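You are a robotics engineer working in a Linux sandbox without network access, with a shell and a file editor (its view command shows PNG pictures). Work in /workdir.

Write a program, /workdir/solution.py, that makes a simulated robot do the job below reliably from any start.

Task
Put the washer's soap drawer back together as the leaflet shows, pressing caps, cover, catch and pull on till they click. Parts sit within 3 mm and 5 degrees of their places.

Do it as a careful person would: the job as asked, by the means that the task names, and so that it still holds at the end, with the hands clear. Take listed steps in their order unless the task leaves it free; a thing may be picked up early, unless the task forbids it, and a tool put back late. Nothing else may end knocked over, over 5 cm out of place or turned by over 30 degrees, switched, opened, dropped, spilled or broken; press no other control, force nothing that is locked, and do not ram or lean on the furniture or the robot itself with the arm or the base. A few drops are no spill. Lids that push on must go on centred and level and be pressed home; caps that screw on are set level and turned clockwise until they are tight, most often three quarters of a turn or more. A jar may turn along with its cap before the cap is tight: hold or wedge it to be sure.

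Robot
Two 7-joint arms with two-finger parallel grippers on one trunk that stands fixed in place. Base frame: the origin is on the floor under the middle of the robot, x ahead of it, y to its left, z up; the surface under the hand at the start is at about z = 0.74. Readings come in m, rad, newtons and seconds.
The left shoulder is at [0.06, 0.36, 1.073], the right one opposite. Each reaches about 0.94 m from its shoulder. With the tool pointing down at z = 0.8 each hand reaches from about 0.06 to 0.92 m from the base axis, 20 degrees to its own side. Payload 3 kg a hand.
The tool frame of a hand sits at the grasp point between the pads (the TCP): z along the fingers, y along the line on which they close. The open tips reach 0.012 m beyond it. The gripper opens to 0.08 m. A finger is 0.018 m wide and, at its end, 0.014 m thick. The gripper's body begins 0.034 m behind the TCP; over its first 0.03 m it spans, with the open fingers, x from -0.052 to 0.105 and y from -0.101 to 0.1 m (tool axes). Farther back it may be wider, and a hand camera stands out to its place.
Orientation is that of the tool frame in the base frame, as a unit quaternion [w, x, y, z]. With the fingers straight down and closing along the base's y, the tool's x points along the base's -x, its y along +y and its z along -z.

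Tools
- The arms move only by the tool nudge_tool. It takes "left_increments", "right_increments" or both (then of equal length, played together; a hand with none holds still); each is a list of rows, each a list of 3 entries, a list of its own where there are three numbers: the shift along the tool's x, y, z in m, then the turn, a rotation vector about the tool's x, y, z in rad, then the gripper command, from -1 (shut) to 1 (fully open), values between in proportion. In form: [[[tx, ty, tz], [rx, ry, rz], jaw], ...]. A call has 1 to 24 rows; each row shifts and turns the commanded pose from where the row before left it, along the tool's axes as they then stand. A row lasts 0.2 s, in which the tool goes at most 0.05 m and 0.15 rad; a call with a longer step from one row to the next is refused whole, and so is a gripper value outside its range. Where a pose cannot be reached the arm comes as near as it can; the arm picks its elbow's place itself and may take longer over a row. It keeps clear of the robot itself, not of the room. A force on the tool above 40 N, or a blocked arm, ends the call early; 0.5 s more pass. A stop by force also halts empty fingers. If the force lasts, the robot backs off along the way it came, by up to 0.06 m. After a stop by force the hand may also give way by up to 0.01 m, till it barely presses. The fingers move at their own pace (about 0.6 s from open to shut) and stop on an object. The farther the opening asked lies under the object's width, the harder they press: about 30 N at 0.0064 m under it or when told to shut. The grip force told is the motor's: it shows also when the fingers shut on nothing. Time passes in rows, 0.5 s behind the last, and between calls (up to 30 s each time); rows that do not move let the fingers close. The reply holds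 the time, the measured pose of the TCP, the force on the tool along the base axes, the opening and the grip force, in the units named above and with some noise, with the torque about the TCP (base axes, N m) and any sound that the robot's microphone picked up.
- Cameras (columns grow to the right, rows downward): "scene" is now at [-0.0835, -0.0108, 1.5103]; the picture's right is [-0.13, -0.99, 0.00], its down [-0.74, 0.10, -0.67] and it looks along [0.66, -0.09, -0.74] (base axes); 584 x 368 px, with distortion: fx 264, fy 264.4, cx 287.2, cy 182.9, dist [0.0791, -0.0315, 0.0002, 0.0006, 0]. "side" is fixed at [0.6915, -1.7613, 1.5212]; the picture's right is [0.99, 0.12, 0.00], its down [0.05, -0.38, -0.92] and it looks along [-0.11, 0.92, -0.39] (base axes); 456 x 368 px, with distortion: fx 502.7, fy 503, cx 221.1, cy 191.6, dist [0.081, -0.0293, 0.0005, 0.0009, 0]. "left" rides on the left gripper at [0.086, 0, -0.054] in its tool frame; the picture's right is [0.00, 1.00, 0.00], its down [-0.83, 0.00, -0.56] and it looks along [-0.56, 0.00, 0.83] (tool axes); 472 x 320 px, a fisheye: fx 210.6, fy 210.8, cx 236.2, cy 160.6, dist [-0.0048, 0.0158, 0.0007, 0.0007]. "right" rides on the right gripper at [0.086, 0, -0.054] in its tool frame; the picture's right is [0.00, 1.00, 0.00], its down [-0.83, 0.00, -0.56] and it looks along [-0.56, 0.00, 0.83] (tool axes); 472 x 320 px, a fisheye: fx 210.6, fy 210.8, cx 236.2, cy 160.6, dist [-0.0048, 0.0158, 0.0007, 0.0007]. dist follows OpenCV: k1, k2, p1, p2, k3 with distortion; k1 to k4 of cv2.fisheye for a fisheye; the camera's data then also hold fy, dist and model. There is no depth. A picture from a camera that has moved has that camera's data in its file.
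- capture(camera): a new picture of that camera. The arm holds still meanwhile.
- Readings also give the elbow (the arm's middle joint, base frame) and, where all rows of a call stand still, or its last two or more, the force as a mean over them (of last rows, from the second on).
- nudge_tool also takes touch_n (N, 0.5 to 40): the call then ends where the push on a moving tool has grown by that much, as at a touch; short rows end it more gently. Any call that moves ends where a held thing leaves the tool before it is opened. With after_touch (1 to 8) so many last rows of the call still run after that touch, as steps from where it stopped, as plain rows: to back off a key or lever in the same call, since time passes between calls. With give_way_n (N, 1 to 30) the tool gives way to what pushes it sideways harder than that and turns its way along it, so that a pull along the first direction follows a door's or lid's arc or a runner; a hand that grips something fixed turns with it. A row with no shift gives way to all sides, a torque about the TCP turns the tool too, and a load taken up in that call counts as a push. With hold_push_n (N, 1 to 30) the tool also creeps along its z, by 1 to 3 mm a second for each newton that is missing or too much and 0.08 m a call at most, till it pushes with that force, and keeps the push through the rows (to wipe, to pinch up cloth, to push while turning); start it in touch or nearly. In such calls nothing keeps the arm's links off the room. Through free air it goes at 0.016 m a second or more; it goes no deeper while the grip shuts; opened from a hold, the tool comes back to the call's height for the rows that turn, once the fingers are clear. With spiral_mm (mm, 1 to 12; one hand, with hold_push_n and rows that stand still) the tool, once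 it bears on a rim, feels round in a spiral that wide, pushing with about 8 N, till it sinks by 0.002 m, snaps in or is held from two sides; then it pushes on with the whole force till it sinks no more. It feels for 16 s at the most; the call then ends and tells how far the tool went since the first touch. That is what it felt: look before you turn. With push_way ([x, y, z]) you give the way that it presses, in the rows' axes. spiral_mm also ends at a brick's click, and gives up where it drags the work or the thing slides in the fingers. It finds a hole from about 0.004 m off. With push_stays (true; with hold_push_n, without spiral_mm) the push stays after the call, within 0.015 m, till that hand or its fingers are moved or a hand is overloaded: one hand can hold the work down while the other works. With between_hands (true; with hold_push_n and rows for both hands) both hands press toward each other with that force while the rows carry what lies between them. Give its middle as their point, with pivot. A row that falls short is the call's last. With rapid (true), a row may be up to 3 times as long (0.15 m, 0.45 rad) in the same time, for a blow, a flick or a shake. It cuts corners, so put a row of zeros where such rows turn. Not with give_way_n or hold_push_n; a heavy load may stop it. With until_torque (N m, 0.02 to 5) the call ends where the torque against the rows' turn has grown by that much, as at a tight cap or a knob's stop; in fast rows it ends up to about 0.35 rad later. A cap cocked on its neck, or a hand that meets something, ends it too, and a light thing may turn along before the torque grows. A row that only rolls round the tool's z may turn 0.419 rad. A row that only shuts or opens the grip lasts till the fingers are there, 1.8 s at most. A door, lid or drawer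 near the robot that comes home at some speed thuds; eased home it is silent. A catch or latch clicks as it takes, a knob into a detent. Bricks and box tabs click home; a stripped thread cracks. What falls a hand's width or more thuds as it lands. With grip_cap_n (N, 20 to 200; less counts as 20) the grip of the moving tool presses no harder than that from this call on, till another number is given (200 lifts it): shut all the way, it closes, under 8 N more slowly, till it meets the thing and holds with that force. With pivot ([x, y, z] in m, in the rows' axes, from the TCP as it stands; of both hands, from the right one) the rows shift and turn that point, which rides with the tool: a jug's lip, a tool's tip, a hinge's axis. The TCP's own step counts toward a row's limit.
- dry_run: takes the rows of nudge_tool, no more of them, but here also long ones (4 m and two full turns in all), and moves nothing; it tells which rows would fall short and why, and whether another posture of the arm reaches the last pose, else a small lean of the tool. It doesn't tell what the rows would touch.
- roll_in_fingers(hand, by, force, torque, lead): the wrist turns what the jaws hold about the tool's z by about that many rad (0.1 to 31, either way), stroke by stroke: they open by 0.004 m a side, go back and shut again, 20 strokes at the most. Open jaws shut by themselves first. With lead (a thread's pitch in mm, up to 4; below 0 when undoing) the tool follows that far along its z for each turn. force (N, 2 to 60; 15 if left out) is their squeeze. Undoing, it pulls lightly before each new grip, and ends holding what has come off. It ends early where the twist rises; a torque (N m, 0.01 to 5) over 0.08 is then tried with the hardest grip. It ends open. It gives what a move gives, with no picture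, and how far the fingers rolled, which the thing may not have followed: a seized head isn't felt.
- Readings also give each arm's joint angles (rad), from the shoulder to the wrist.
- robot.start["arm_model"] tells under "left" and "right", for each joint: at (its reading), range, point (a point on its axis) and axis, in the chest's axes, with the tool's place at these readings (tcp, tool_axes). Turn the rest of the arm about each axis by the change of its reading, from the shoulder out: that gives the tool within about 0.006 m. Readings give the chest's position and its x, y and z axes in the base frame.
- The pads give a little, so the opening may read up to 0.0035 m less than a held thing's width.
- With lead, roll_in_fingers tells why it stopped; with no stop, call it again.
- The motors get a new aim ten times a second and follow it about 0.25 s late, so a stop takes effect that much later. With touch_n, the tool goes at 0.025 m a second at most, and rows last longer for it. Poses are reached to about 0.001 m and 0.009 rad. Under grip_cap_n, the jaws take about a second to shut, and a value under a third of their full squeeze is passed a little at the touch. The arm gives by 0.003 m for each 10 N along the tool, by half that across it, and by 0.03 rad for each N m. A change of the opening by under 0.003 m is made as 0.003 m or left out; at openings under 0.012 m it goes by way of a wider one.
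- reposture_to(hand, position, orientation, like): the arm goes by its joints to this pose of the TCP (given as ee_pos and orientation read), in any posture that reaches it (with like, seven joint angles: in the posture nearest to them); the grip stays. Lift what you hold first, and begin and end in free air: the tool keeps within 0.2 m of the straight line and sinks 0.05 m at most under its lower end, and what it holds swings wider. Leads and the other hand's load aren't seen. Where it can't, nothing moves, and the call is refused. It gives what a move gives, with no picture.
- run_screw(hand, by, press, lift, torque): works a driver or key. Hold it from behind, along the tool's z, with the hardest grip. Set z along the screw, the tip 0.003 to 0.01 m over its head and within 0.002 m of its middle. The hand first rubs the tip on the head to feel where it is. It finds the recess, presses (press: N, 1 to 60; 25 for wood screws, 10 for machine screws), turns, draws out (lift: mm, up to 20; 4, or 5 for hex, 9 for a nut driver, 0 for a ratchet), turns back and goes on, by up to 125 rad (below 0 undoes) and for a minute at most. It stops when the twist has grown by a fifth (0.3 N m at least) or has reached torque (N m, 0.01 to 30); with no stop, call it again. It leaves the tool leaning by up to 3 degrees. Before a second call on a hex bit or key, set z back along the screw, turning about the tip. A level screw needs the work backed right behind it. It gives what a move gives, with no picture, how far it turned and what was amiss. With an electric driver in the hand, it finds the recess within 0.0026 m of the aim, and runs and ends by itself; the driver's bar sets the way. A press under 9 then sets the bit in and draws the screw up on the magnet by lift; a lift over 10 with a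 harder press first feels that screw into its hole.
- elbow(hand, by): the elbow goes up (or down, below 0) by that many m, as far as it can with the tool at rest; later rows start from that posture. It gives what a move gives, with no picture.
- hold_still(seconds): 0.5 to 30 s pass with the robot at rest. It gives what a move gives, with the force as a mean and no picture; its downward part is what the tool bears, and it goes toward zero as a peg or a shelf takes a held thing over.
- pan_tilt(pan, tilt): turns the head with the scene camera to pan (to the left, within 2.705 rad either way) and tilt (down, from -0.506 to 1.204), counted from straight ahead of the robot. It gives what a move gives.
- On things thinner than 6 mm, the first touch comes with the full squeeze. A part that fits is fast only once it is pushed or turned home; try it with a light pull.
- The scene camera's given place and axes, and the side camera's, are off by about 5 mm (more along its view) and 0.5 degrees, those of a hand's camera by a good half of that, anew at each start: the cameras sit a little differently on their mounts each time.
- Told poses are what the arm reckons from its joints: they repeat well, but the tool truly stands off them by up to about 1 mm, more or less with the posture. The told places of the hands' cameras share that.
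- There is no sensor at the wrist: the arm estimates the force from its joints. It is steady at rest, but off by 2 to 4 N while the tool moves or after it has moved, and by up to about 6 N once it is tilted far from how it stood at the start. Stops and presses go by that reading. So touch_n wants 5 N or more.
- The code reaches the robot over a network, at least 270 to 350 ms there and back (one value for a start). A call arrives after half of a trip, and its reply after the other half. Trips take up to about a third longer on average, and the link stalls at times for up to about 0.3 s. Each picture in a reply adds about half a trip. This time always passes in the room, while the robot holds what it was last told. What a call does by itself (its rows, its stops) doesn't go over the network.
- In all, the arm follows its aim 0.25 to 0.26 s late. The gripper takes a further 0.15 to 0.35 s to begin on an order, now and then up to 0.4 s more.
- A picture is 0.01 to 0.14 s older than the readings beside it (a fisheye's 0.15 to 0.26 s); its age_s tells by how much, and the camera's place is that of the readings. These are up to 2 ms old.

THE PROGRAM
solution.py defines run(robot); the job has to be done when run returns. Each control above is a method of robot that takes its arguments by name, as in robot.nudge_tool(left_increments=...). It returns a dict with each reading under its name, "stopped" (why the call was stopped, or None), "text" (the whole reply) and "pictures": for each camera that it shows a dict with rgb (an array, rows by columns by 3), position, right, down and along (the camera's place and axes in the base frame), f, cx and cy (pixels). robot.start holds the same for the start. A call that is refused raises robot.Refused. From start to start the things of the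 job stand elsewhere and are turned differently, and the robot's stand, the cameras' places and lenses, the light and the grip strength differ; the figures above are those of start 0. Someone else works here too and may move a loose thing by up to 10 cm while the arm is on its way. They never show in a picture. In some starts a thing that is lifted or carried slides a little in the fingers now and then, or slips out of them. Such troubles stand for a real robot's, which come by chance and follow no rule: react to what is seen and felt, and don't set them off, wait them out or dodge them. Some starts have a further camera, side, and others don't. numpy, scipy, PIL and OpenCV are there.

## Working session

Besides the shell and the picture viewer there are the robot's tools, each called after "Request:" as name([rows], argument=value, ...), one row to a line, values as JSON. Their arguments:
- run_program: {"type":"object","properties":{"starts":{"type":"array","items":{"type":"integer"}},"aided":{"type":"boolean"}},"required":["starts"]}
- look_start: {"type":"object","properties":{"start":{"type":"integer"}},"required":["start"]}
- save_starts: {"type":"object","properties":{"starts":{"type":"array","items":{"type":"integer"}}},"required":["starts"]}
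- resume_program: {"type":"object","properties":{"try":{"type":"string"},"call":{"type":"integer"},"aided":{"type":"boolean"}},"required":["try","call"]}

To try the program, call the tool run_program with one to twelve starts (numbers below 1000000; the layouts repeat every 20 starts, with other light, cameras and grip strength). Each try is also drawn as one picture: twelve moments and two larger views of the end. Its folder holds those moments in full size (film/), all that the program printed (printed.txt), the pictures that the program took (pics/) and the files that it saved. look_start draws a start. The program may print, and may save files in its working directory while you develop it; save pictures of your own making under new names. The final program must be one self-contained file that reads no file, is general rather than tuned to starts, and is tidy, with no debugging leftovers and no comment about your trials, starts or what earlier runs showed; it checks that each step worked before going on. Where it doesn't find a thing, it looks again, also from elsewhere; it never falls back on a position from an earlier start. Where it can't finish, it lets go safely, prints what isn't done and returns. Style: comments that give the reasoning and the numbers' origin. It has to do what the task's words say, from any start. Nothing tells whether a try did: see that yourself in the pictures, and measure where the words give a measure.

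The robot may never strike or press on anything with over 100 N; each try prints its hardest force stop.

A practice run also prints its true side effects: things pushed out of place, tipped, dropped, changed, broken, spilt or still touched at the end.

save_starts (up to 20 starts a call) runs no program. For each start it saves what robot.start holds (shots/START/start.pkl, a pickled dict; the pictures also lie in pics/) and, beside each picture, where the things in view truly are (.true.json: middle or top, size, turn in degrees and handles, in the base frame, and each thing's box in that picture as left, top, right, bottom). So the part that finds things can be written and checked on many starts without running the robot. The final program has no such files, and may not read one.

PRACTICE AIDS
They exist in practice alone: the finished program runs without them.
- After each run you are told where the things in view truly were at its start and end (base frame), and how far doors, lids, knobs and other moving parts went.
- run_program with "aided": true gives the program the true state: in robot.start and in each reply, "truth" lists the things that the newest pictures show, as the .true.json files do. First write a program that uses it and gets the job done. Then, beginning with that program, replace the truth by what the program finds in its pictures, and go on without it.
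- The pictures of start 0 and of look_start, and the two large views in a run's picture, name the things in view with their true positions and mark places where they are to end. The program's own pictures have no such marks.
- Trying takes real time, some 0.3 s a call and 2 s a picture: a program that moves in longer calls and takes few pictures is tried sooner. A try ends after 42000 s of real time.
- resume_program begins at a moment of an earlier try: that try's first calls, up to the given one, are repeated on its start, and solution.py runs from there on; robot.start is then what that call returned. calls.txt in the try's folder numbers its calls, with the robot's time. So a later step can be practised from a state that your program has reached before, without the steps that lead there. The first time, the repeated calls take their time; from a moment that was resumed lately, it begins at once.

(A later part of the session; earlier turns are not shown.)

```bash
cd /workdir && cat src/f_move.py src/g_find.py
```

```text
# ----------------------------------------------------------------------------
# Moving the hands through what is known of the room.
# ----------------------------------------------------------------------------

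ROW = 0.2                   # seconds
FAR = 30 * MM               # more room between the arms than this is not told apart
EASE = 0.06                 # rad that a planned posture keeps from the joints' ends
CRUISE = 85 * MM            # over the tallest part (71 mm), wherever it may have been moved to

# A part in a hand: the grip that was planned, and the tool's pose in the part's frame as last seen.
Load = namedtuple("Load", "name grip grasp")


class Trouble(Exception):
    """Something did not go as planned: look round and take the step up again."""


def other(hand):
    return HANDS[hand == "left"]


@lru_cache(4)
def relief_of(things, table):
    return Relief([(shape_of(name), np.reshape(T, (4, 4))) for name, T in things], table)


class Hands:
    """Both arms, what they hold, and the things that they have to keep clear of."""

    def __init__(self, robot):
        self.robot, self.state = robot, robot.start
        chest = pose(self.state["chest position"], np.array(self.state["chest axes"]).T)
        self.arms = {hand: Arm(self.state["arm_model"][hand], chest) for hand in HANDS}
        self.asked = dict.fromkeys(HANDS, WIDEST)
        self.held = dict.fromkeys(HANDS)
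        self.things = {}                # poses of what stands in the room
        self.table = 0.74               # as the task tells it, until the body has been measured
        self.mounts = {hand: np.eye(4) for hand in HANDS}
        self.clicks = 0

    def tool(self, hand):
        w, *xyz = self.state[hand + "_orientation"]
        return pose(self.state[hand + "_ee_pos"], Rotation.from_quat([*xyz, w]).as_matrix())

    def joints(self, hand):
        return np.array(self.state[hand + "_joint angles"])

    def opening(self, hand):
        return self.state[hand + "_opening"]

    def picture(self, hand):
        shot = self.robot.capture(camera=hand)["pictures"][hand]
        picture = Picture(shot, hand, self.mounts)
        picture.hands = [(CHIN, picture.tool), (fingers(self.opening(hand)), picture.tool),
                         *self.solids(other(hand), self.tool(other(hand)))[:2]]
        picture.loads = {load.name: self.tool(side) @ inv(load.grasp) for side, load in self.held.items() if load}
        return picture

    def home(self, hand):
        """High up beside the arm's own shoulder, out of the other arm's way."""
        return shift(0.42, 1.6 * self.arms[hand].shoulder[1], self.table + 0.28) @ DOWN

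    # -- room ----------------------------------------------------------------

    def relief(self, **changed):
        """The relief of the things, with some of them elsewhere or (None) gone."""
        things = {**self.things, **changed}
        return relief_of(tuple((name, tuple(T.flat)) for name, T in things.items() if T is not None), self.table)

    def solids(self, hand, T):
        """The shapes and poses of a hand with what it holds, for one pose of the tool or many."""
        load = self.held[hand]
        return [(PALM, T), (fingers(self.opening(hand)), T)] + (
            [(shape_of(load.name), T @ inv(load.grasp))] if load else [])

    def height(self, hand, T):
        return min(apply(B, shape.corners)[:, 2].min() for shape, B in self.solids(hand, T)) - self.table

    def clearance(self, hand, poses, margin):
        relief = self.relief()
        return np.min([relief.clearance(shape, B, margin) for shape, B in self.solids(hand, np.array(poses))], 0)

    def link_room(self, hand, postures):
        """The gap between the arm's links and the table or the leaflet at each posture."""
        balls = self.arms[hand].balls(postures)
        gaps = balls[..., 2] - self.table
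        if "leaflet" in self.things:
            own = apply(inv(self.things["leaflet"]), balls.reshape(-1, 3))
            gaps = np.minimum(gaps, SHAPES["leaflet"].distance(own).reshape(gaps.shape))
        return gaps.min(1) - LINK

    def stance(self, hand, q=None, T=None):
        """The balls of an arm and the solids of its hand, as they stand or at another posture."""
        if q is None:
            q, T = self.joints(hand), self.tool(hand)
        return self.arms[hand].balls(q)[0], self.solids(hand, T)

    @staticmethod
    def arm_room(one, two):
        """The least gap between two arms, given by their stances."""
        gaps = [np.linalg.norm(one[0][:, None] - two[0], axis=2).min() - 2 * LINK]
        for (_, solids), (balls, _) in ((one, two), (two, one)):
            gaps += [shape.distance(apply(inv(T), balls)).min() - LINK for shape, T in solids]
        return min(gaps + [gap(a, A, b, B, FAR) for a, A in one[1] for b, B in two[1]])

    # -- moves ---------------------------------------------------------------

    def play(self, hand, steps, **guard):
        """Sends steps as rows; True if the robot stopped before their end."""
        jaw = float(np.clip(2 * self.asked[hand] / WIDEST - 1, -1, 1))
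        rows = [[[float(v) for v in step[:3]], [float(v) for v in step[3:]], jaw] for step in steps]
        for first in range(0, len(rows), 24):
            self.state = self.robot.nudge_tool(**{hand + "_increments": rows[first:first + 24]}, **guard)
            self.clicks += "snap" in str(self.state.get("heard"))
            lost = "left the tool" in str(self.state["stopped"])
            for side, load in self.held.items():
                if load and (self.opening(side) < 0.4 * load.grip.width or (lost and side == hand)):
                    self.held[side] = None
                    raise Trouble("the part slipped out of the fingers")
            if self.state["stopped"]:
                return True
        return False

    def steps(self, poses, speed):
        """Even steps through the poses; the turn's pace goes with the speed (m/s)."""
        spin = min(0.14, 5 * speed * ROW)
        spans = [apart(A, B) for A, B in zip(poses, poses[1:])]
        marks = np.cumsum([0] + [max(far / (speed * ROW), angle / spin, 1e-6) for far, angle in spans])
        at = np.interp(np.linspace(0, marks[-1], int(marks[-1]) + 2), marks, np.arange(len(poses)))
        legs = np.minimum(at.astype(int), len(poses) - 2)
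        path = [between(poses[leg], poses[leg + 1], a - leg) for leg, a in zip(legs, at)]
        return [step_between(A, B) for A, B in zip(path, path[1:])]

    def line(self, hand, goal, speed=0.06):
        if self.play(hand, self.steps([self.tool(hand), goal], speed)):
            raise Trouble("the hand was stopped")

    def feel(self, hand, goal, touch=6, speed=0.025):
        """Goes straight toward a pose; True if the hand met something (touch, in N) on the way."""
        return self.play(hand, self.steps([self.tool(hand), goal], speed), touch_n=touch)

    def sink(self, hand, goal, entry, beyond=0.0, touch=6, speed=0.025):
        """Goes down through a pose till it is beyond it or meets something; gives the height left.

        Friction in the joints leaves the hand up to 1 mm off after a change of direction. So it is
        aimed anew at the upright line through the goal, down to the height entry.
        """
        for height in (*np.linspace(self.tool(hand)[2, 3] - goal[2, 3], entry, 3)[1:], -beyond):
            if self.feel(hand, raised(goal, height), touch, speed):
                break
        return self.tool(hand)[2, 3] - goal[2, 3]

    def lift(self, hand, by):
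        self.line(hand, raised(self.tool(hand), by))

    def jaws(self, hand, opening):
        self.asked[hand] = min(opening, WIDEST)
        self.play(hand, [np.zeros(6)])

    def rise(self, hand):
        """Takes the hand straight up into free air; there an empty one opens, to clear the view."""
        lacking = CRUISE - self.height(hand, self.tool(hand))
        if lacking > 10 * MM:
            self.lift(hand, lacking)
        if not self.held[hand] and self.asked[hand] < WIDEST:
            self.jaws(hand, WIDEST)

    def ways(self, hand, goal):
        """Paths to a pose as (postures, poses, their middle part), the plainest first.

        A path goes straight up, across and straight down. Across, it follows even turns of the
        joints, which keeps them in range.
        """
        arm, start, home = self.arms[hand], self.tool(hand), self.home(hand)
        q_goal, _ = arm.solve(goal)
        for by_home in (False, True):
            for level in (CRUISE, 0.14, 0.22, 0.32):
                up, down = ([raised(T, z) for z in np.linspace(0, max(0, level - self.height(hand, T)), 8)]
                            for T in (start, goal))
                q_up, _ = arm.solve(up, self.joints(hand))
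                q_down, room = arm.solve(down[::-1], q_goal[0])
                if room.min() >= 0:
                    stops = [q_up[-1], *(arm.solve(home)[0] if by_home else []), q_down[0]]
                    q = np.vstack([np.linspace(a, b, 3 + int(np.abs(b - a).max() / 0.04))[1:]
                                   for a, b in zip(stops, stops[1:])])
                    across = list(arm.frames(q)[0])
                    yield np.vstack([q_up, q, q_down]), up + across + down[::-1], across

    def clear_way(self, hand, goal):
        """The first path that keeps 12 mm from the things and 25 mm from the other arm.

        Where one of its ends is tighter than that, the path may be as tight.
        """
        others = self.stance(other(hand))
        for postures, poses, across in self.ways(hand, goal):
            links = self.link_room(hand, postures)
            if self.clearance(hand, across, 12).min() < 10 * MM or links.min() < min(links[0], links[-1], 0.015) - MM:
                continue
            ends = [self.arm_room(self.stance(hand, postures[i], poses[i]), others) for i in (0, -1)]
            if ends[1] > 0 and all(self.arm_room(self.stance(hand, q, T), others) > min(*ends, 25 * MM) - 2 * MM
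                                   for q, T in zip(postures, poses)):
                return poses
        return None

    def follow(self, hand, poses):
        if poses is None:
            raise Trouble("no clear way")
        if self.play(hand, self.steps(poses, 0.15 if self.held[hand] else 0.2)):
            raise Trouble("the hand was stopped on its way")
        if apart(self.tool(hand), poses[-1])[0] > 5 * MM:
            self.line(hand, poses[-1])
            if apart(self.tool(hand), poses[-1])[0] > 5 * MM:
                raise Trouble("the hand fell short of its goal")

    def park(self, hand):
        if apart(self.tool(hand), self.home(hand))[0] > 0.02:
            self.follow(hand, self.clear_way(hand, self.home(hand)))

    def travel(self, hand, goal):
        """Goes to a pose through free air, after the other hand has made way."""
        self.park(other(hand))
        self.follow(hand, self.clear_way(hand, goal))


# ----------------------------------------------------------------------------
# Searching pictures for a part.
#
# The pictures are laid onto a level plane at the height of the part's top. There the edges of
# that top fall on one another, and all others drift apart. A rectangle of the top's size is tried
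# at every place and turn, and the best few are handed on to be fitted and judged.
# ----------------------------------------------------------------------------

def plan_view(pictures, tone, grid, blur):
    """On a grid of points: how much of a part's colour the pictures show, and which way it grows."""
    total, weights = 0, 0
    for picture in pictures:
        pixels = picture.project(grid).astype(np.float32)
        colours = picture.sample(pixels, blur)
        light = np.maximum(colours @ BRIGHT, 0) + 10
        value = colours @ TONES[tone] / light / 2 if tone in TONES else np.log(light)
        slope = np.stack(np.gradient(value))
        layers = np.array([np.clip(value, 0, 1) * (tone in TONES), *slope / (np.hypot(*slope) + 0.05)])
        sight = picture.camera[:3, 3] - grid
        weight = cv2.remap(picture.open, pixels, None, cv2.INTER_LINEAR) * np.maximum(sight[..., 2], 0)
        weight /= np.linalg.norm(sight, axis=-1) ** 3          # as many pixels as it spends on the spot
        total, weights = total + weight * layers, weights + weight
    return total / (weights + 2)


def top_of(shape, rest):
    """The uppermost face of a part's block as it rests: its middle, and its half sides as vectors."""
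    lo, hi = shape.block
    sides = rest[:3, :3] * (hi - lo) / 2
    up = np.argmax(np.abs(rest[2, :3]))
    return apply(rest, (lo + hi) / 2) + sides[:, up] * np.sign(sides[2, up]), np.delete(sides, up, 1).T[:, :2]


def rectangle_scores(layers, halves, yaw):
    """How well a rectangle (half sides in cells), turned by yaw, fits a plan view at each cell.

    The sides count by the root of their evidence, so that four faint ones beat one strong line.
    """
    span = int(np.hypot(*layers.shape[1:]))
    M = cv2.getRotationMatrix2D((layers.shape[2] / 2, layers.shape[1] / 2), -yaw / DEG, 1)
    M[:, 2] += (span - np.array(layers.shape[:0:-1])) / 2
    layers = np.tensordot(turn(x=-yaw)[:3, :3], layers, 1).astype(np.float32)
    colour, *slopes = (cv2.warpAffine(layer, M, (span, span)) for layer in layers)
    cells = np.rint(halves).astype(int)
    score = cv2.blur(colour, tuple(2 * cells[::-1] - 1))
    for axis, slope in enumerate(slopes):
        length = 2 * cells[1 - axis] + 1
        mean = cv2.blur(slope, (length, 1) if axis == 0 else (1, length))
        for side in (1, -1):
            share = 0.5 * np.sqrt(cells[1 - axis]) / np.sqrt(cells).sum()
            score += share * np.sqrt(np.maximum(side * np.roll(mean, side * cells[axis], axis), 0))
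    return cv2.warpAffine(score, M, layers.shape[:0:-1], flags=cv2.WARP_INVERSE_MAP | cv2.INTER_LINEAR)


def proposals(name, rest, pictures, area, relief, count):
    """The poses in which a resting part's top best fits the pictures, within an area (two corners)."""
    shape = shape_of(name)
    middle, sides = top_of(shape, rest)
    halves = np.linalg.norm(sides, axis=1)
    grain = np.clip(halves.min() / 6, 1.7 * MM, 4 * MM)
    halves = np.maximum(halves / grain, 1)
    reach = int(np.hypot(*halves)) + 2
    (x0, y0), (x1, y1) = np.array(area) + np.array([[-reach], [reach]]) * grain
    grid = np.moveaxis(np.mgrid[x0:x1:grain, y0:y1:grain, :1], 0, -1)[:, :, 0] + [0, 0, middle[2]]
    # What other things already account for is no evidence.
    layers = plan_view(pictures, shape.tone, grid, round(grain / (3 * MM), 1)) * (relief.above(grid, 3) > 0.5 * MM)
    best, yaws = np.zeros((2, *grid.shape[:2]))
    for yaw in np.linspace(0, np.pi, 8 + int(1.5 * reach), endpoint=False):
        score = rectangle_scores(layers, halves, yaw)
        yaws[score > best] = yaw - heading_of(sides[0])
        best = np.maximum(best, score)
    peaks = np.argwhere((best == ndimage.maximum_filter(best, 7 + int(halves.min()))) & (best > 0))
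    peaks = peaks[np.all((peaks >= reach) & (peaks < np.array(best.shape) - reach), 1)]
    alike = abs(rest[2, 2]) > 0.99 and len(twins(name)) > 1
    return [shift(*grid[i, j, :2]) @ turn(z=yaws[i, j] + half) @ shift(*-middle[:2]) @ rest
            for i, j in sorted(peaks, key=lambda peak: -best[tuple(peak)])[:count]
            for half in ((0,) if alike else (0, np.pi))]


def socket_evidence(name, T, pictures, around):
    """Above 0 where the pictures show dark sockets in the underside of a part at T.

    It is below 0 where they show that face plain, and 0 where they do not show it.
    """
    places, solid = SOCKETS.get(kind(name), ((), 0))
    circle = apply_each(twins("cap"), np.array([[MM, 0, 0]]))[:, 0]
    total, weights = 0, 0
    for y in places:
        points = apply(T @ shift(y=y * MM), np.vstack([circle, solid * circle]))
        for picture in pictures:
            sight = picture.camera[:3, 3] - points[0]
            facing = -unit(sight) @ T[:3, 2]
            if facing > 0.25 and picture.shows(points, around + picture.hands).all():
                hole, face = np.split(picture.sample(picture.project(points)).max(1), 2)
                weight = (facing / np.linalg.norm(sight)) ** 2
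                total += weight * np.clip(0.75 - hole.mean() / (np.median(face) + 1), -0.25, 0.25)
                weights += weight
    return total / (weights + 2)
```

```bash
cd /workdir && cat src/h_plan.py
```

```text
# ----------------------------------------------------------------------------
# Choosing grasps, and how a part gets from where it lies to its seat.
# ----------------------------------------------------------------------------

# Where the pads' middle may go (mm), along which axis they close, how thick the part is there, and
# what speaks against it. The costly ones are for parts that have fallen or lie hemmed in.
PINCHES = {
    "divider": [((x, 0, 38), 1, 3.6, abs(x) / 60) for x in (0, 55, -55, 95, -95)]
    + [((x, 0, 23), 2, 46, 2 + abs(x) / 60) for x in (0, 55, -55, 90, -90)],
    "green": [((0, 0, 43), 0, 3.6, 0), ((0, 0, 14), 1, 56, 2), ((0, 0, 25), 2, 51, 3)],
    "gate": [((0, 0, 52), 0, 3.6, 0), ((0, 0, 14), 1, 56, 2), ((0, 0, 30), 2, 60, 3)],
    "insert": [((20.1, 0, 28.5), 0, 3.2, 0)] + [((x, 0, z), 1, 56, 3) for x in (0, 45, -45) for z in (10, 32)]
    + [((x, y, 21), 2, 42, 3) for x in (0, 45, -45) for y in (20, -20)],
    "cap": [((0, 0, 20), 1, 18, 0), ((0, 0, 8), 1, 18, 1), ((0, 0, 13.5), 2, 27, 1)],
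    "cover": [((0, 0, 20.5), 1, 7, 0)] + [((x, 0, 9), 1, 55, 3) for x in (0, 45, -45)],
    "catch": [((0, 0, 19), 1, 20, 0), ((0, 0, 19), 0, 30, 0.5), ((0, 0, 11), 1, 20, 1), ((0, 0, 11), 0, 30, 1),
              ((0, 0, 11), 2, 22, 1)],
    "panel": [((0, y, 64), 0, 20, abs(y) / 25) for y in (0, 50, -50)]
    + [((0, y, 35.5), 2, 71, 3) for y in (64, -64)] + [((19, y, 11), 2, 21, 3) for y in (0,)],
    "pull": [((0, y, 23.5), 0, 17, abs(y) / 20) for y in (0, 38, -38)]
    + [((0, y, 10), axis, width, 2) for y in (0, 38, -38) for axis, width in ((0, 17), (2, 20))],
}

# No finger fits between the pull and the panel's face. So the pull is held by its top 5 mm and let
# go where the fingertips reach the panel's top, this far over its seat; the face guides it down.
PULL_DROP = 36.5 * MM

# A grip: which hand, which of the part's grasps, and how wide the part is there. To take the part,
# the hand comes with an opening to the approach pose in the frame start (the part's, or a twin's).
# Where that is askew to the grasp, the closing pads turn the part square.
Grip = namedtuple("Grip", "cost hand index grasp width start approach opening askew")

# A carry ends with the part at its seat ("seat"), on the table ("table") or in the air ("pass"),
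# where the other hand takes it over.
Carry = namedtuple("Carry", "name grip goal end taker", defaults=[None])


@lru_cache(None)
def grasps(part):
    """All grasps of a part: the tool's poses in its frame, their widths and costs."""
    shape, rows = SHAPES[part], []
    pad = np.mgrid[-8.5:9, 0:1, -4.5:12].reshape(3, -1).T * MM          # a point for each square mm
    for point, axis, width, cost in PINCHES[part]:
        for y in (np.eye(3)[axis], -np.eye(3)[axis]):
            z = np.eye(3)[0] if axis == 2 else -np.eye(3)[2]
            for pitch in range(-180, 180, 15 if cost > 1 else 5):
                for back in (0, 4, 8):
                    T = pose(np.array(point) * MM, np.c_[np.cross(y, z), y, z]) @ turn(y=pitch * DEG)
                    T = T @ shift(z=-PAD - back * MM)
                    touching = min(np.sum(shape.distance(apply(T @ shift(y=side * (width / 2 - 0.7) * MM), pad)) < 0)
                                   for side in (-1, 1))
                    if (touching >= 30 and shape.nearest(apply(T, fingers((width + 6) * MM).skin), FAR) > 1 * MM
                            and PALM.nearest(apply(inv(T), shape.skin), FAR) > 4 * MM):
                        rows.append((T, width * MM, cost + 0.1 * back + 20 / touching))
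    return [np.array(column) for column in zip(*rows)]


def askew_to(tools, yaw, roll):
    """Tool poses turned about their pads: round the upright, and so that one finger dips."""
    pads = tools[..., :3, 3] + PAD * tools[..., :3, 2]
    axes = unit(np.cross(tools[..., :3, 1], (0, 0, 1)))
    R = turn(z=yaw)[:3, :3] @ Rotation.from_rotvec(roll * axes).as_matrix()
    turned = tools.copy()
    turned[:, :3, :3] = R @ tools[:, :3, :3]
    turned[:, :3, 3] = pads - PAD * turned[:, :3, 2]
    return turned


def seat_of(things, name):
    return things[SEATS[name].base] @ shift(*np.array(SEATS[name].place) * MM)


class Planner:
    """Finds the next carry for one part."""

    def __init__(self, hands, name):
        self.hands, self.name, self.shape = hands, name, shape_of(name)
        self.grasps, self.widths, self.costs = grasps(kind(name))
        self.finals = None

    def efforts(self, hand, tools, wanted):
        """How awkward the wanted ones of these poses are; infinite for the rest and out of reach."""
        efforts = np.full(len(tools), np.inf)
        if wanted.any():
            q, room = self.hands.arms[hand].solve(tools[wanted])
            lean = np.arccos(np.clip(-tools[wanted, 2, 2], -1, 1))
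            efforts[wanted] = np.where((room > EASE) & (self.hands.link_room(hand, q) > 0.01),
                                       3 * lean + 4 * np.maximum(0.4 - room, 0), np.inf)
        return efforts

    def openings(self, relief, tools, widths, plays=(12, 8, 5, 3)):
        """The widest openings (play in mm a side) with which the hand comes down freely, or 0."""
        openings = np.zeros(len(tools))
        left = tools[:, 2, 2] < -0.4
        left[left] = apply_each(tools[left], PALM.corners)[..., 2].min(1) > self.hands.table + 4 * MM
        left[left] = relief.clearance(PALM, tools[left], 5) > 4 * MM
        for play in plays:
            for width in np.unique(widths[left]):
                opening, some = np.clip(width + 2 * play * MM, NARROWEST, WIDEST), left & (widths == width)
                some[some] = relief.clearance(fingers(opening), tools[some], 1) > 0.8 * MM
                openings[some], left[some] = opening, False
        return openings

    def grips(self, T, askew=False):
        """The ways to take the part where it lies, the easiest first."""
        starts, count = T @ twins(self.name), len(self.grasps)
        square = (starts[:, None] @ self.grasps).reshape(-1, 4, 4)
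        index = np.flatnonzero(square[:, 2, 2] < -0.4)
        square, best = square[index], {}
        relief, around = (self.hands.relief(**{self.name: there}) for there in (T, None))
        for yaw, roll in [(y, r) for y in range(-60, 61, 20) for r in (0, 12, -12, 24, -24)] if askew else [(0, 0)]:
            tools, widths = askew_to(square, yaw * DEG, roll * DEG), self.widths[index % count]
            openings = self.openings(relief, tools, widths, (30, 20, 12, 8, 5) if askew else (12, 8, 5, 3))
            if askew:       # the part needs room to turn into
                free = np.flatnonzero(openings)
                turned = askew_to(square[free], yaw * DEG, 0) @ np.linalg.inv(self.grasps[index[free] % count])
                openings[free] *= around.clearance(self.shape, turned, 3) > -7 * MM
            for hand in HANDS:
                costs = (self.efforts(hand, tools, openings > 0) + self.costs[index % count]
                         + 0.03 * abs(yaw) + 0.05 * abs(roll) + 0.3 * (openings < widths + 12 * MM))
                for i in np.flatnonzero(np.isfinite(costs)):
                    start, k = starts[index[i] // count], index[i] % count
                    if (hand, k) not in best or costs[i] < best[hand, k].cost:
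                        best[hand, k] = Grip(costs[i], hand, k, self.grasps[k], widths[i], start,
                                             inv(start) @ tools[i], openings[i], askew)
        return sorted(best.values(), key=lambda grip: grip.cost)

    def at_seat(self):
        """For each hand and grasp, the effort of holding the part at its seat and the pose for it."""
        if self.finals is None:
            seat = raised(seat_of(self.hands.things, self.name), PULL_DROP * (self.name == "pull"))
            ends = (seat @ twins(self.name))[::2 if kind(self.name) == "cap" else 1]
            tools = (ends[:, None] @ self.grasps).reshape(-1, 4, 4)
            relief = self.hands.relief(**{self.name: seat})
            free = self.openings(relief, tools, np.tile(self.widths, len(ends)), (3,)) > 0
            efforts = {hand: self.efforts(hand, tools, free).reshape(len(ends), -1) for hand in HANDS}
            self.finals = {hand: (table.min(0), ends[table.argmin(0)]) for hand, table in efforts.items()}
        return self.finals

    def direct(self, grips):
        finals = self.at_seat()
        costs = [np.inf if grip.askew else grip.cost + finals[grip.hand][0][grip.index] for grip in grips]
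        if not np.isfinite(costs).any():
            return None
        grip = grips[np.argmin(costs)]
        return Carry(self.name, grip, "seat", finals[grip.hand][1][grip.index])

    def spots(self):
        """Two free places on the table near the robot, where both hands reach."""
        hands = self.hands
        grid = np.array([(x, y, hands.table + 0.004) for x in np.arange(0.38, 0.69, 0.02)
                         for y in np.arange(-0.4, 0.41, 0.02)])
        free = np.min([shape_of(name).distance(apply(inv(T), grid))
                       for name, T in hands.things.items() if name != self.name], 0) - self.shape.size / 2
        merit = np.minimum(free, 0.12) - 0.2 * np.hypot(grid[:, 0] - 0.48, 0.7 * grid[:, 1])
        for _ in range(2):
            spot = grid[np.argmax(merit)]
            merit[np.linalg.norm(grid - spot, axis=1) < 0.15] = -np.inf
            yield shift(*spot[:2], hands.table)

    def relays(self, grips, rest):
        """Carries that lay the part on a free spot in this way, with the pose it comes to rest in.

        To be turned over it may be set down up to 15 degrees aslant; it rights itself from that.
        """
        relief, tilts = self.hands.relief(**{self.name: None}), (0, 5, -5, 10, -10, 15, -15)
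        if grips[0].start[2, :3] @ rest[2, :3] > 0.95:
            grips, tilts = grips[:100], (0,)
        held, widths, costs, hands = (np.array([getattr(grip, field) for grip in grips])
                                      for field in ("grasp", "width", "cost", "hand"))
        for spot in self.spots():
            found = []
            for yaw in range(0, 360, 30):
                T = spot @ turn(z=yaw * DEG) @ rest
                if relief.clearance(self.shape, T[None], 10)[0] < -1 * MM:
                    continue
                tools = np.vstack([T @ held @ turn(y=tilt * DEG) for tilt in tilts])
                ends = tools @ np.tile(np.linalg.inv(held), (len(tilts), 1, 1))
                lows = apply_each(ends, self.shape.corners)[..., 2].min(1) - self.hands.table
                tools[:, 2, 3] -= lows
                free = self.openings(relief, tools, np.tile(widths, len(tilts)), (4,)) > 0
                total = np.min([self.efforts(hand, tools, free & np.tile(hands == hand, len(tilts)))
                                for hand in HANDS], 0) + (costs + 0.1 * np.abs(tilts)[:, None]).ravel()
                i = np.argmin(total)
                if np.isfinite(total[i]):
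                    grip = grips[i % len(grips)]
                    found.append((total[i], yaw, Carry(self.name, grip, "table", tools[i] @ inv(grip.grasp)), T))
            yield from ((carry, T) for _, _, carry, T in islice(sorted(found), 0, 9, 3))

    def passes(self, grips):
        """A carry after which the other hand takes the part with a grasp that serves at its seat."""
        hands, pairs = self.hands, []
        for grip in grips[:60]:
            efforts = self.at_seat()[other(grip.hand)][0] + self.costs
            pairs += [(grip.cost + efforts[k], grip, k) for k in np.flatnonzero(np.isfinite(efforts))]
        middle = shift(0.52, 0, hands.table + 0.22)
        meetings = np.array([middle @ pose(rotation=R) @ shift(*-self.shape.middle)
                             for R in Rotation.random(1500, random_state=0).as_matrix()])
        for _, grip, k in sorted(pairs, key=lambda pair: pair[0])[:3000]:
            taker = Grip(0, other(grip.hand), k, self.grasps[k], self.widths[k], np.eye(4), self.grasps[k],
                         self.widths[k] + 20 * MM, False)
            solids = [[(PALM, g.grasp), (fingers(g.width + 20 * MM), g.grasp)] for g in (grip, taker)]
            if any(gap(a, A, b, B, FAR) < 20 * MM for a, A in solids[0] for b, B in solids[1]):
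                continue
            tools = [meetings @ g.grasp for g in (grip, taker)]
            total = np.where(np.maximum(tools[0][:, 2, 2], tools[1][:, 2, 2]) < -0.1, 0, np.inf)
            for g, poses in zip((grip, taker), tools):
                for back in (0, 0.1):
                    total += self.efforts(g.hand, poses @ shift(z=-back), np.isfinite(total)) ** 2
            for i in np.argsort(total)[:np.isfinite(total).sum()]:
                arms = [hands.arms[g.hand].balls(hands.arms[g.hand].solve(poses[i])[0])[0]
                        for g, poses in zip((grip, taker), tools)]
                if hands.arm_room(*((balls, [(PALM, poses[i])]) for balls, poses in zip(arms, tools))) > 19 * MM:
                    return Carry(self.name, grip, "pass", meetings[i], taker)
        return None

    def route(self, grips, relays):
        """The first carry of a way to the seat with up to so many stops on the table."""
        carry = grips and self.direct(grips)
        if carry or not grips:
            return carry
        usable = [rest for rest in rests(kind(self.name)) if relays > 1 or (relays and rest[2, 2] > 0.99)]
        for rest in sorted(usable, key=lambda rest: -rest[2, :3] @ (grips[0].start[2, :3] + (0, 0, 1.5))):
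            for carry, T in self.relays(grips, rest):
                if self.route(self.grips(T), relays - 1):
                    return carry
        return self.passes(grips) if relays and self.shape.size > 0.06 else None

    def toward_seat(self, grips):
        if any(np.isfinite(efforts).any() for efforts, _ in self.at_seat().values()):
            return self.route(grips, 1) or self.route(grips, 2)
        return None

    def aside(self, grips):
        """A carry that merely puts the part down out of the way, if possible as it stood."""
        for rest in sorted(rests(kind(self.name)), key=lambda rest: -rest[2, :3] @ grips[0].start[2, :3]) if grips else []:
            for carry, _ in self.relays(grips, rest):
                return carry
        return None


def next_carry(hands, name, loose):
    """The next carry for a part, or for a loose neighbour that keeps the hands from it or its seat."""
    planner, T = Planner(hands, name), hands.things[name]
    carry = planner.toward_seat(planner.grips(T)) or planner.toward_seat(planner.grips(T, askew=True))
    if carry:
        return carry
    places = [(shape_of(name), T), (shape_of(name), seat_of(hands.things, name))]
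    gaps = {n: min(gap(shape, B, shape_of(n), hands.things[n], 0.15) for shape, B in places) for n in loose if n != name}
    for neighbour in sorted((n for n in gaps if gaps[n] < 0.15), key=gaps.get):
        planner = Planner(hands, neighbour)
        carry = planner.aside(planner.grips(hands.things[neighbour]))
        if carry:
            return carry
    raise Trouble("no grasp within reach")
```

```bash
cd /workdir && cat src/i_look.py
```

```text
# ----------------------------------------------------------------------------
# Looking: where the things are, and how a part lies in the fingers.
# ----------------------------------------------------------------------------

# How far a pose may be off: along x, y and z in mm, then round them in degrees.
FLAT = (15, 15, 1.5, 0.2, 0.2, 10)
LOOSE = (15, 15, 4, 3, 3, 10)
KNOWN = (3, 3, 0.6, 0.6, 0.6, 3)
IN_HAND = (4, 0.5, 4, 0.7, 6, 0.7)          # between the pads a part slides and swings, no more

TABLE = ((0.25, -0.8), (1.15, 0.8))         # the part of the table that is searched
MOVED = 0.12                                # how far someone may have moved a thing, and a bit
SEEN, SURE = 0.35, 0.55                     # the support that a pose needs, and that ends a search

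# Large things come first, so that they account for their edges before the small ones are sought.
SEARCH_ORDER = ("leaflet", "body", "rack", "panel", "insert", "cover", "green", "gate", "catch",
                "cap1", "cap2", "divider", "pull")

# From where the cameras survey the table, 0.3 m over it: the views overlap by more than half.
OUTLOOKS = {"left": ((0.42, 0.44), (0.65, 0.44), (0.65, 0.15), (0.42, 0.15)),
            "right": ((0.42, -0.48), (0.65, -0.48), (0.65, -0.16), (0.42, -0.16))}

# A pose that pictures speak for: the share of its edges that they show, and how much edge that is.
Sighting = namedtuple("Sighting", "merit amount T")
NOTHING = Sighting(0, 0, None)


def best_of(sightings):
    """The share counts most. But a tub fits the outline of one upside down too, and shows more."""
    return max(sightings, key=lambda sighting: sighting.merit ** 3 * sighting.amount, default=NOTHING)


class Eyes:
    """Keeps the poses of the things up to date."""

    def __init__(self, hands):
        self.hands, self.things = hands, hands.things
        self.fitted = {}                    # poses in the body's frame of the parts that are in it
        self.facing = None                  # which way the body points, once that is certain
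        self.surveys = 0

    def with_parts(self, name, T):
        return {name: T, **{part: T @ place for part, place in self.fitted.items() if name == "body"}}

    def note(self, name, T):
        self.things.update(self.with_parts(name, T))

    # -- reading pictures ------------------------------------------------------

    def fit(self, guesses, pictures, **how):
        things, names = dict(self.things), [guess.name for guess in guesses]
        for guess in guesses:
            things.update(self.with_parts(guess.name, guess.T))
        adjust(guesses, pictures, [[(shape_of(name), T) for name, T in {**things, **p.loads}.items()
                                    if name not in names] + p.hands for p in pictures], **how)

    def judge(self, name, T, pictures, spread=FLAT):
        """Fits a thing, starting at T, to the four nearest pictures.

        A freer pose always fits a little better, so it has to fit clearly better.
        """
        middle = apply(T, shape_of(name).middle)
        near = sorted(((np.linalg.norm(p.camera[:3, 3] - middle), i) for i, p in enumerate(pictures)
                       if p.inside(p.project(middle))))[:4]
        if not near:
            return NOTHING
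        guess, pictures = Guess(name, T, spread), [pictures[i] for _, i in near]
        self.fit([guess], pictures, reaches=(3, 2, 2, 2) if spread is KNOWN else (10, 7, 5, 3, 2, 2),
                 slack=[0.6] * len(near))
        around = [(shape_of(n), B) for n, B in self.things.items() if n != name]
        merit = guess.support + socket_evidence(name, guess.T, pictures, around)
        merit += {KNOWN: 0.04, FLAT: 0, LOOSE: -0.04}[spread]
        return Sighting(merit, np.mean(guess.sought * [far for far, _ in near]), guess.T)

    def search(self, name, pictures, area, count, enough):
        """Tries the ways in which a thing may lie on the table or stand in the rack, the usual first."""
        relief = self.hands.relief(**dict.fromkeys(self.with_parts(name, np.eye(4))))
        racked = [shift(z=SHAPES["rack"].hi[2])] if name in ("green", "gate") else []
        best = NOTHING
        for rest in racked + rests(kind(name)):
            tries = proposals(name, raised(rest, self.hands.table), pictures, area, relief, count)
            if name == "body" and self.facing is not None:
                tries = [T for T in tries if T[:3, 0] @ self.facing > 0]
            best = best_of([best] + [self.judge(name, T, pictures) for T in tries])
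            if best.merit > enough:
                break
        if best.T is None:
            return best
        # An edge is easily taken for its neighbour, so the fit is tried from 7 mm to each side too.
        ways = [way for way in np.r_[best.T.T[:3, :3], -best.T.T[:3, :3]] if abs(way[2]) < 0.7]
        return best_of([best] + [self.judge(name, shift(*7 * MM * way) @ best.T, pictures) for way in ways])

    def recheck(self, name, T, pictures):
        """The best fit near a pose."""
        spreads = (KNOWN, FLAT, LOOSE) if name in SEATS else (FLAT,)
        return best_of(self.judge(name, T, pictures, spread) for spread in spreads if T is not None)

    def recognise(self, names, pictures):
        """Finds these things in the pictures: where they were last, or else anywhere on the table."""
        lost = []
        for name in names:
            sighting = self.recheck(name, self.things.get(name), pictures)
            if sighting.merit > SURE:
                self.note(name, sighting.T)
            else:
                lost.append((name, sighting))
                self.things.pop(name, None)
        for name, sighting in lost:
            sighting = best_of([sighting, self.search(name, pictures, TABLE, 4, SURE)])
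            if sighting.merit > SEEN:
                self.note(name, sighting.T)

    def locate(self, name, pictures, enough=np.inf):
        """Finds a thing in close pictures, where it is thought to be or as far off as it may be moved."""
        best = self.recheck(name, self.things[name], pictures)
        if best.merit < enough:
            middle = apply(self.things[name], shape_of(name).middle)[:2]
            found = self.search(name, pictures, (middle - MOVED, middle + MOVED), 2, np.inf)
            best = best_of([best, found, self.recheck(name, found.T, pictures)])
        if best.merit < SEEN:
            raise Trouble(f"the {kind(name)} is not where it was")
        self.note(name, best.T)

    def in_fingers(self, hand, pictures):
        """Finds how a part lies in the fingers; it may have slid or swung since it was taken."""
        load, tool, guesses = self.hands.held[hand], self.hands.tool(hand), []
        slides = [(0, 0, 0), (0, 6, 0), (6, 0, 0), (-6, 0, 0), (0, 12, 0)]
        for x, z, swing in slides + [(0, z, swing) for swing in (8, -8, 16, -16, 28, -28) for z in (0, 7)]:
            T = tool @ shift(x * MM, 0, PAD + z * MM) @ turn(y=swing * DEG) @ shift(z=-PAD) @ inv(load.grasp)
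            guesses.append(Guess(load.name, T, IN_HAND, tool))
            self.fit(guesses[-1:], pictures, reaches=(10, 7, 5, 3, 2, 2), slack=[0.2, 2][:len(pictures)])
            if guesses[-1].support > SURE and len(guesses) >= len(slides):
                break
        best = max(guesses, key=lambda guess: guess.support)
        self.hands.held[hand] = load._replace(grasp=inv(best.T) @ tool)
        return best.support

    # -- going to look ---------------------------------------------------------

    def views(self, hand, name, T, dislike, slopes, distance, screens, asides=(0,)):
        """Free poses from which a hand's camera sees a thing, as (cost, pose, posture), the best first.

        dislike gives the cost of each heading. The lens is wide, so the thing may lie aside.
        """
        hands, shape = self.hands, shape_of(name)
        target, points = apply(T, shape.middle), apply(T, shape.skin[::max(1, len(shape.skin) // 50)])
        options = np.array([(heading, slope * DEG, far, aside * DEG) for heading in np.arange(-180, 180, 15) * DEG
                            for slope in slopes for far in distance + np.array([0, 0.05, 0.1]) for aside in asides])
        tools = np.array([viewpoint(target, *option) for option in options])
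        postures, rooms = hands.arms[hand].solve(tools)
        costs = (dislike(options[:, 0]) + np.abs(options[:, 1] - slopes[0] * DEG) + 8 * options[:, 2]
                 + 0.6 * np.abs(options[:, 3]) + 0.1 * np.abs(postures[:, 6] - hands.joints(hand)[6])
                 + 2 * np.maximum(0, 0.3 - rooms))
        good = np.flatnonzero((rooms > EASE) & (hands.link_room(hand, postures) > 25 * MM)
                              & (hands.clearance(hand, tools, 12) > 15 * MM))
        good = [i for i in good if hands.height(hand, tools[i]) > CRUISE - 10 * MM]
        for i in good:
            eye = (tools[i] @ LENS)[:3, 3]
            hidden = [solid.first_hit(apply(inv(B), eye), apply(inv(B), points)) < 0.99 for solid, B in screens]
            costs[i] += 3 * np.any(hidden, 0).mean()
        return [(costs[i], tools[i], postures[i]) for i in sorted(good, key=lambda i: costs[i])]

    def look(self, name, dislike, slopes, distance, sides=HANDS):
        """A picture of a thing, by the free hand that has the better view of it."""
        hands, T = self.hands, self.things[name]
        screens = [(shape_of(n), B) for n, B in self.things.items() if n != name]
        options = []
        for hand in sides:
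            fetching = 0.5 * (apart(hands.tool(hand), hands.home(hand))[0] < 0.02) + 5 * bool(hands.held[hand])
            options += [(cost + fetching, hand, tool) for cost, tool, _ in
                        self.views(hand, name, T, dislike, slopes, distance, screens)[:5]]
        for _, hand, tool in sorted(options, key=lambda option: option[0]):
            hands.park(other(hand))
            poses = hands.clear_way(hand, tool)
            if poses:
                hands.follow(hand, poses)
                return hands.picture(hand)
        raise Trouble(f"no view of the {kind(name)}")

    def watch(self, hand, name, T, dislike):
        """Brings a hand's camera to look at what the other hand holds; gives its way there, or None."""
        hands = self.hands
        others = hands.stance(other(hand))
        screens = [(shape_of(n), B) for n, B in self.things.items()] + others[1][:2]
        free = (tool for _, tool, q in self.views(hand, name, T, dislike, (30, 40, 22), 0.2, screens, (0, 30, -30))
                if hands.arm_room(hands.stance(hand, q, tool), others) >= FAR)
        for tool in islice(free, 25):
            poses = hands.clear_way(hand, tool)
            if poses:
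                hands.follow(hand, poses)
                return poses
        return None

    def inspect(self, name):
        """Finds a part exactly, from two sides. One view is along its z, to tell a cap's ends apart."""
        T = self.things[name]
        along = heading_of(T[:3, 2] if abs(T[2, 2]) < 0.7 else T[:3, 0])
        pictures = [self.look(name, lambda heading: 4 * np.sin(heading - along - quarter) ** 2, (50, 65),
                              0.15 + 0.3 * shape_of(name).size) for quarter in (0, np.pi / 2)]
        place = inv(self.things["body"]) @ T
        inside = SHAPES["body"].distance(apply(place, shape_of(name).middle)[None])[0] < 30 * MM
        if inside:          # the body is light and may have slid, taking the part along
            self.locate("body", pictures, SURE)
            self.things[name] = self.things["body"] @ place
        self.locate(name, pictures, SURE if inside else np.inf)

    def calibrate(self):
        """Finds how the cameras sit on the hands: from three sides, the body must be in one place."""
        hands = self.hands
        for hand in HANDS:
            out = heading_of(self.things["body"][:3, 3] - hands.arms[hand].shoulder)
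            pictures = [self.look("body", lambda heading: np.abs(wrap(heading - out - side * DEG)), slopes, 0.2, [hand])
                        for side, slopes in ((-80, (60, 45)), (0, (85, 70, 55)), (80, (60, 45)))]
            self.locate("body", pictures, SURE)
            fits = []
            for half in (0, np.pi):         # only its stubs and its rail tell the body's ends apart
                hands.mounts[hand] = np.eye(4)
                body = Guess("body", self.things["body"] @ turn(z=half), (15, 15, 2, 0.1, 0.1, 10))
                self.fit([body], pictures, reaches=(10, 8, 8, 5, 5, 3, 3, 2, 2), mount=hand)
                fits.append((body, hands.mounts[hand]))
            body, hands.mounts[hand] = max(fits, key=lambda fit: fit[0].support)
            if np.min(body.found / (body.sought + 1)) < SURE:
                raise Trouble("the body moved while the cameras were being set")
            self.note("body", body.T)
        hands.table, self.facing = body.T[2, 3], body.T[:3, 0]

    def survey(self):
        """Looks the whole table over, each time from other places, and finds all that is loose."""
        hands, pictures = self.hands, []
        aside = (0, 1, -1)[self.surveys % 3]
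        self.surveys += 1
        for hand in HANDS:
            hands.rise(hand)
        for hand in HANDS:
            hands.park(other(hand))
            for x, y in OUTLOOKS[hand]:
                view = viewpoint(np.array([x, y - 0.08 * aside, hands.table + 0.3]), 25 * DEG * aside, 65 * DEG, 0)
                poses = hands.clear_way(hand, view)
                if poses:
                    hands.follow(hand, poses)
                    pictures.append(hands.picture(hand))
        self.recognise(SEARCH_ORDER[:2], pictures)
        if "body" not in self.things:
            raise Trouble("the body is nowhere to be seen")
        if self.facing is None:
            self.calibrate()
        taken = [*self.fitted, *(load.name for load in hands.held.values() if load)]
        self.recognise([name for name in SEARCH_ORDER[2:] if name not in taken], pictures)
```

```bash
cd /workdir && cat src/j_job.py
```

```text
# ----------------------------------------------------------------------------
# The job.
# ----------------------------------------------------------------------------

HOVER = 62 * MM             # a part's foot waits 10 mm over the body's rim, where both cameras see it
PRESS = 25                  # N: the hardest push fit; with the stop's delay it stays under the 40 N limit
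# A part is pressed in the middle of its top; the insert on its partition, and the pull 3 mm
# farther from the panel's face, which leaves room for the fingers (mm).
PRESS_AT = {"insert": (20.1, 0, 37), "pull": (3, 0, 20)}
ROUNDS = 14                 # carries, looks and fresh starts that one part may take


class Job:
    def __init__(self, robot):
        self.robot, self.hands = robot, Hands(robot)
        self.eyes, self.things = Eyes(self.hands), self.hands.things
        self.unsure = True                  # whether the table has to be surveyed before going on
        self.home, self.presses = False, 0  # whether the part has clicked, or was felt to be right down

    # -- taking and letting go -------------------------------------------------

    def close_on(self, hand, name, grip, grasp):
        """Shuts the fingers; False, with them open again, if they do not hold the part's width."""
        hands = self.hands
        hands.jaws(hand, 0)
        if -min(4.5 * MM, grip.width / 2) < hands.opening(hand) - grip.width < 2.5 * MM:      # the pads give 3.5 mm
            # The pads centre the part between them and square it up.
            hands.held[hand] = Load(name, grip, nudged(grip.grasp, step_between(grip.grasp, grasp) * [1, 0, 1, 0, 1, 0]))
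            return True
        hands.jaws(hand, grip.opening)
        return False

    def pick(self, name, grip):
        hands, hand = self.hands, grip.hand
        tool = grip.start @ grip.approach
        tips = apply(tool, fingers(WIDEST).corners)[:, 2].min()
        above = apply(grip.start, shape_of(name).corners)[:, 2].max() + 15 * MM - tips
        hands.travel(hand, raised(tool, max(above, hands.table + CRUISE - tips)))
        hands.jaws(hand, grip.opening)
        if hands.feel(hand, raised(tool, above)):
            raise Trouble("the fingers met something")
        part = Guess(name, grip.start, KNOWN)
        self.eyes.fit([part], [hands.picture(hand)], reaches=(6, 4, 3, 2, 2))
        if part.found.sum() < SEEN * (part.sought.sum() - 20):
            raise Trouble(f"the {kind(name)} has been moved")
        tool = part.T @ grip.approach
        hands.line(hand, raised(tool, above))
        # Something as flat as a plate is taken with the fingertips just clear of the table, by feel.
        grazing = hands.height(hand, tool) < 2.5 * MM
        left = hands.sink(hand, tool, 8 * MM, 3 * MM * grazing)
        if left > 3 * MM:
            raise Trouble("the fingers met something")
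        if grazing:
            hands.lift(hand, 0.5 * MM)
        if not self.close_on(hand, name, grip, grip.grasp if grip.askew else inv(part.T) @ hands.tool(hand)):
            raise Trouble("the grasp missed")
        del self.things[name]
        hands.lift(hand, 0.03)

    def release(self, hand, T):
        hands, load = self.hands, self.hands.held[hand]
        hands.held[hand], self.things[load.name] = None, T
        hands.jaws(hand, max(load.grip.width + 6 * MM, NARROWEST))
        hands.rise(hand)

    def put_down(self, carry):
        hands, hand = self.hands, carry.grip.hand
        tool = carry.end @ carry.grip.grasp
        hands.travel(hand, raised(tool, CRUISE))
        if hands.sink(hand, tool, 8 * MM, 6 * MM, touch=5) > 20 * MM:
            raise Trouble("the place is taken")
        self.release(hand, carry.end)

    def hand_over(self, carry):
        hands, giver, taker = self.hands, carry.grip.hand, carry.taker.hand

        def meeting(back):
            return hands.tool(giver) @ inv(hands.held[giver].grasp) @ carry.taker.grasp @ shift(z=-back)

        hands.travel(giver, carry.end @ carry.grip.grasp)
        hands.jaws(taker, carry.taker.opening)
        hands.follow(taker, hands.clear_way(taker, meeting(0.1)))
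        leaving = taker
        try:
            hands.line(taker, meeting(0.045))
            pictures = [hands.picture(hand) for hand in (giver, taker)]
            self.eyes.in_fingers(giver, pictures)
            part = Guess(carry.name, hands.tool(giver) @ inv(hands.held[giver].grasp), (2, 2, 2, 1, 1, 1))
            self.eyes.fit([part], pictures, reaches=(5, 3, 2, 2), slack=[2, 0.2])
            tool = part.T @ carry.taker.grasp
            hands.line(taker, tool @ shift(z=-0.035))
            if hands.feel(taker, tool) or not self.close_on(taker, carry.name, carry.taker, carry.taker.grasp):
                raise Trouble("the other hand missed the part")
            leaving, hands.held[giver] = giver, None
            hands.jaws(giver, carry.grip.width + 20 * MM)
        finally:
            hands.line(leaving, hands.tool(leaving) @ shift(z=-0.1))
        hands.rise(giver)
        hands.park(giver)

    # -- fitting ---------------------------------------------------------------

    def align(self, carry):
        """Holds a part over its seat, going by two cameras that see both it and the body.

        Gives the part's pose at the seat.
        """
        hands, eyes, name, hand = self.hands, self.eyes, carry.name, carry.grip.hand
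        base = SEATS[name].base
        place = inv(self.things[base]) @ carry.end

        def waiting():
            end = self.things[base] @ place
            return raised(end, hands.table + HOVER - end[2, 3])

        hands.travel(hand, raised(waiting() @ hands.held[hand].grasp, 30 * MM))
        picture = hands.picture(hand)
        eyes.in_fingers(hand, [picture])
        eyes.locate("body", [picture], SURE)
        hands.travel(hand, raised(waiting() @ hands.held[hand].grasp, 25 * MM))
        hands.line(hand, waiting() @ hands.held[hand].grasp)
        # The hand's own camera shows least well what lies along its view: the other looks across it.
        across = heading_of(hands.tool(hand)[:3, 1])
        way = eyes.watch(other(hand), name, waiting(), lambda heading: 2 * np.sin(heading - across) ** 2)
        for _ in range(3):
            pictures = [hands.picture(h) for h in (hand, other(hand))[:1 + bool(way)]]
            eyes.in_fingers(hand, pictures)
            tool = hands.tool(hand)
            part = Guess(name, tool @ inv(hands.held[hand].grasp), IN_HAND, tool)
            guesses = [part, Guess("body", self.things["body"], FLAT)]
            guesses += [Guess(base, self.things[base], (1.5, 1.5, 1, 0.3, 0.3, 1))] * (base != "body")
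            eyes.fit(guesses, pictures, reaches=(5, 3, 2, 2), slack=(0.2, 2))
            eyes.note("body", guesses[1].T)
            self.things[base] = guesses[-1].T
            hands.held[hand] = hands.held[hand]._replace(grasp=inv(part.T) @ tool)
            if np.abs(apply(part.T, part.shape.corners) - apply(waiting(), part.shape.corners)).max() < 2 * MM:
                break
            hands.line(hand, waiting() @ hands.held[hand].grasp)
        if way:
            hands.follow(other(hand), way[::-1])
        if min(guess.support for guess in guesses[:2]) < SEEN:
            raise Trouble("the part or the body is not where it should be")
        return self.things[base] @ place

    def insert(self, carry):
        """Lowers a part into its seat. Where it stands on an edge, it feels round for the way in."""
        hands, name, hand = self.hands, carry.name, carry.grip.hand
        end, clicks = self.align(carry), hands.clicks
        tool, travel = end @ hands.held[hand].grasp, SEATS[name].travel * MM
        if name == "pull":
            hands.sink(hand, tool, 2 * MM, speed=0.015)
            return self.release(hand, seat_of(self.things, name))
        left = hands.sink(hand, tool, travel + 2 * MM, 4 * MM, touch=7, speed=0.015)
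        for radius, heading in [(r, h * DEG) for r in (1.2 * MM, 2.4 * MM) for h in (0, 180, 90, 270, 45, 225, 135, 315)]:
            if left < max(0.6 * travel, 5 * MM) or hands.clicks > clicks:
                break
            aim = shift(*(end @ turn(z=heading))[:3, 0] * radius) @ tool
            hands.lift(hand, 4 * MM)
            hands.line(hand, raised(aim, left + 4 * MM))
            left = hands.sink(hand, aim, left + 1 * MM, 4 * MM, touch=7, speed=0.015)
        else:
            raise Trouble("the part does not go in")
        if kind(name) in CLICKING and hands.clicks == clicks:
            hands.feel(hand, raised(hands.tool(hand), -left - 12 * MM), PRESS, 0.01)
        self.home = hands.clicks > clicks if kind(name) in CLICKING else left < 2.5 * MM
        self.release(hand, end)

    def press(self, name):
        """Presses a part home with the tips of the shut fingers."""
        hands, T = self.hands, self.things[name]
        top = np.array(PRESS_AT.get(name, (0, 0, shape_of(name).hi[2] / MM))) * MM + (0, 0, TIP)
        seat = seat_of(self.things, name)
        spot = apply(min(T @ twins(name), key=lambda twin: apart(twin, seat)[1]), top)
        tools = np.array([shift(*spot) @ turn(z=heading_of(T[:3, 0]) + yaw * DEG) @ DOWN for yaw in range(0, 360, 30)])
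        relief, planner = hands.relief(**{name: None}), Planner(hands, name)
        room = np.minimum(relief.clearance(fingers(0), tools, 2), relief.clearance(PALM, tools, 5))
        efforts = np.array([planner.efforts(hand, tools, room > 3 * MM) for hand in HANDS])
        if not np.isfinite(efforts).any():
            raise Trouble("no room to press")
        side, i = np.unravel_index(np.argmin(efforts), efforts.shape)
        hand, clicks = HANDS[side], hands.clicks
        hands.travel(hand, raised(tools[i], CRUISE - hands.height(hand, tools[i])))
        hands.jaws(hand, 0)
        hands.sink(hand, tools[i], 5 * MM, 4 * MM)
        clicking = kind(name) in CLICKING
        hands.feel(hand, raised(hands.tool(hand), -20 * MM), PRESS + 2 * self.presses if clicking else 12, 0.01)
        self.home = hands.clicks > clicks if clicking else (hands.tool(hand)[2, 3] - apply(seat, top)[2]) < 2.5 * MM
        self.presses += 1
        hands.rise(hand)

    def off_seat(self, name):
        """How far a part is from its seat: sideways, upward and by its turn."""
        T, seat = self.things[name], seat_of(self.things, name)
        off = apply(inv(seat) @ T, shape_of(name).middle) - shape_of(name).middle
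        tilt = np.arccos(np.clip(T[:3, 2] @ seat[:3, 2], -1, 1))
        return np.hypot(*off[:2]), off[2], tilt if kind(name) == "cap" else min(apart(seat @ S, T)[1] for S in twins(name))

    def advance(self, name):
        """Does the next thing that a part needs; True once it is seen to sit in its place."""
        hands, eyes = self.hands, self.eyes
        load = next((load for load in hands.held.values() if load), None)
        if load:
            planner = Planner(hands, load.name)
            carry = (load.name == name and planner.toward_seat([load.grip])) or planner.aside([load.grip])
            if not carry:
                raise Trouble("nowhere to put the part")
        else:
            self.things.setdefault(name, seat_of(self.things, name))        # it may have slipped right in
            eyes.inspect(name)
            aside, up, angle = self.off_seat(name)
            if aside < 4 * MM and up < 12 * MM and angle < 10 * DEG:
                # A click may have gone unheard: then the part stays right down under hard presses.
                if (self.home and up < 4 * MM and angle < 5 * DEG) or (self.presses >= 2 and up < 1.5 * MM):
                    eyes.fitted[name] = inv(self.things["body"]) @ self.things[name]
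                    return True
                if self.presses < 3:
                    self.press(name)
                    return False
            carry = next_carry(hands, name, [n for n in SEATS if n in self.things and n not in eyes.fitted])
            self.home, self.presses = False, 0
            self.pick(carry.name, carry.grip)
        {"seat": self.insert, "table": self.put_down, "pass": self.hand_over}[carry.goal](carry)
        return False

    def fit_part(self, name):
        self.home, self.presses = False, 0
        for _ in range(ROUNDS):
            try:
                if self.unsure:
                    self.eyes.survey()
                    self.unsure = False
                if self.advance(name):
                    return True
            except (Trouble, self.robot.Refused) as trouble:
                self.unsure, self.trouble = True, trouble
        return False

    def finish(self):
        """Lays down what is still held and takes the hands away."""
        hands = self.hands
        for hand in HANDS:
            try:
                load = hands.held[hand]
                carry = load and Planner(hands, load.name).aside([load.grip])
                if carry:
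                    self.put_down(carry)
                hands.rise(hand)
                hands.park(hand)
            except (Trouble, self.robot.Refused) as trouble:
                print(f"The {hand} hand could not be put away: {trouble}.")


def run(robot):
    job = Job(robot)
    for step, name in enumerate(SEATS):
        if not job.fit_part(name):
            print(f"Not fitted: {', '.join(list(SEATS)[step:])}.")
            break
    job.finish()
```

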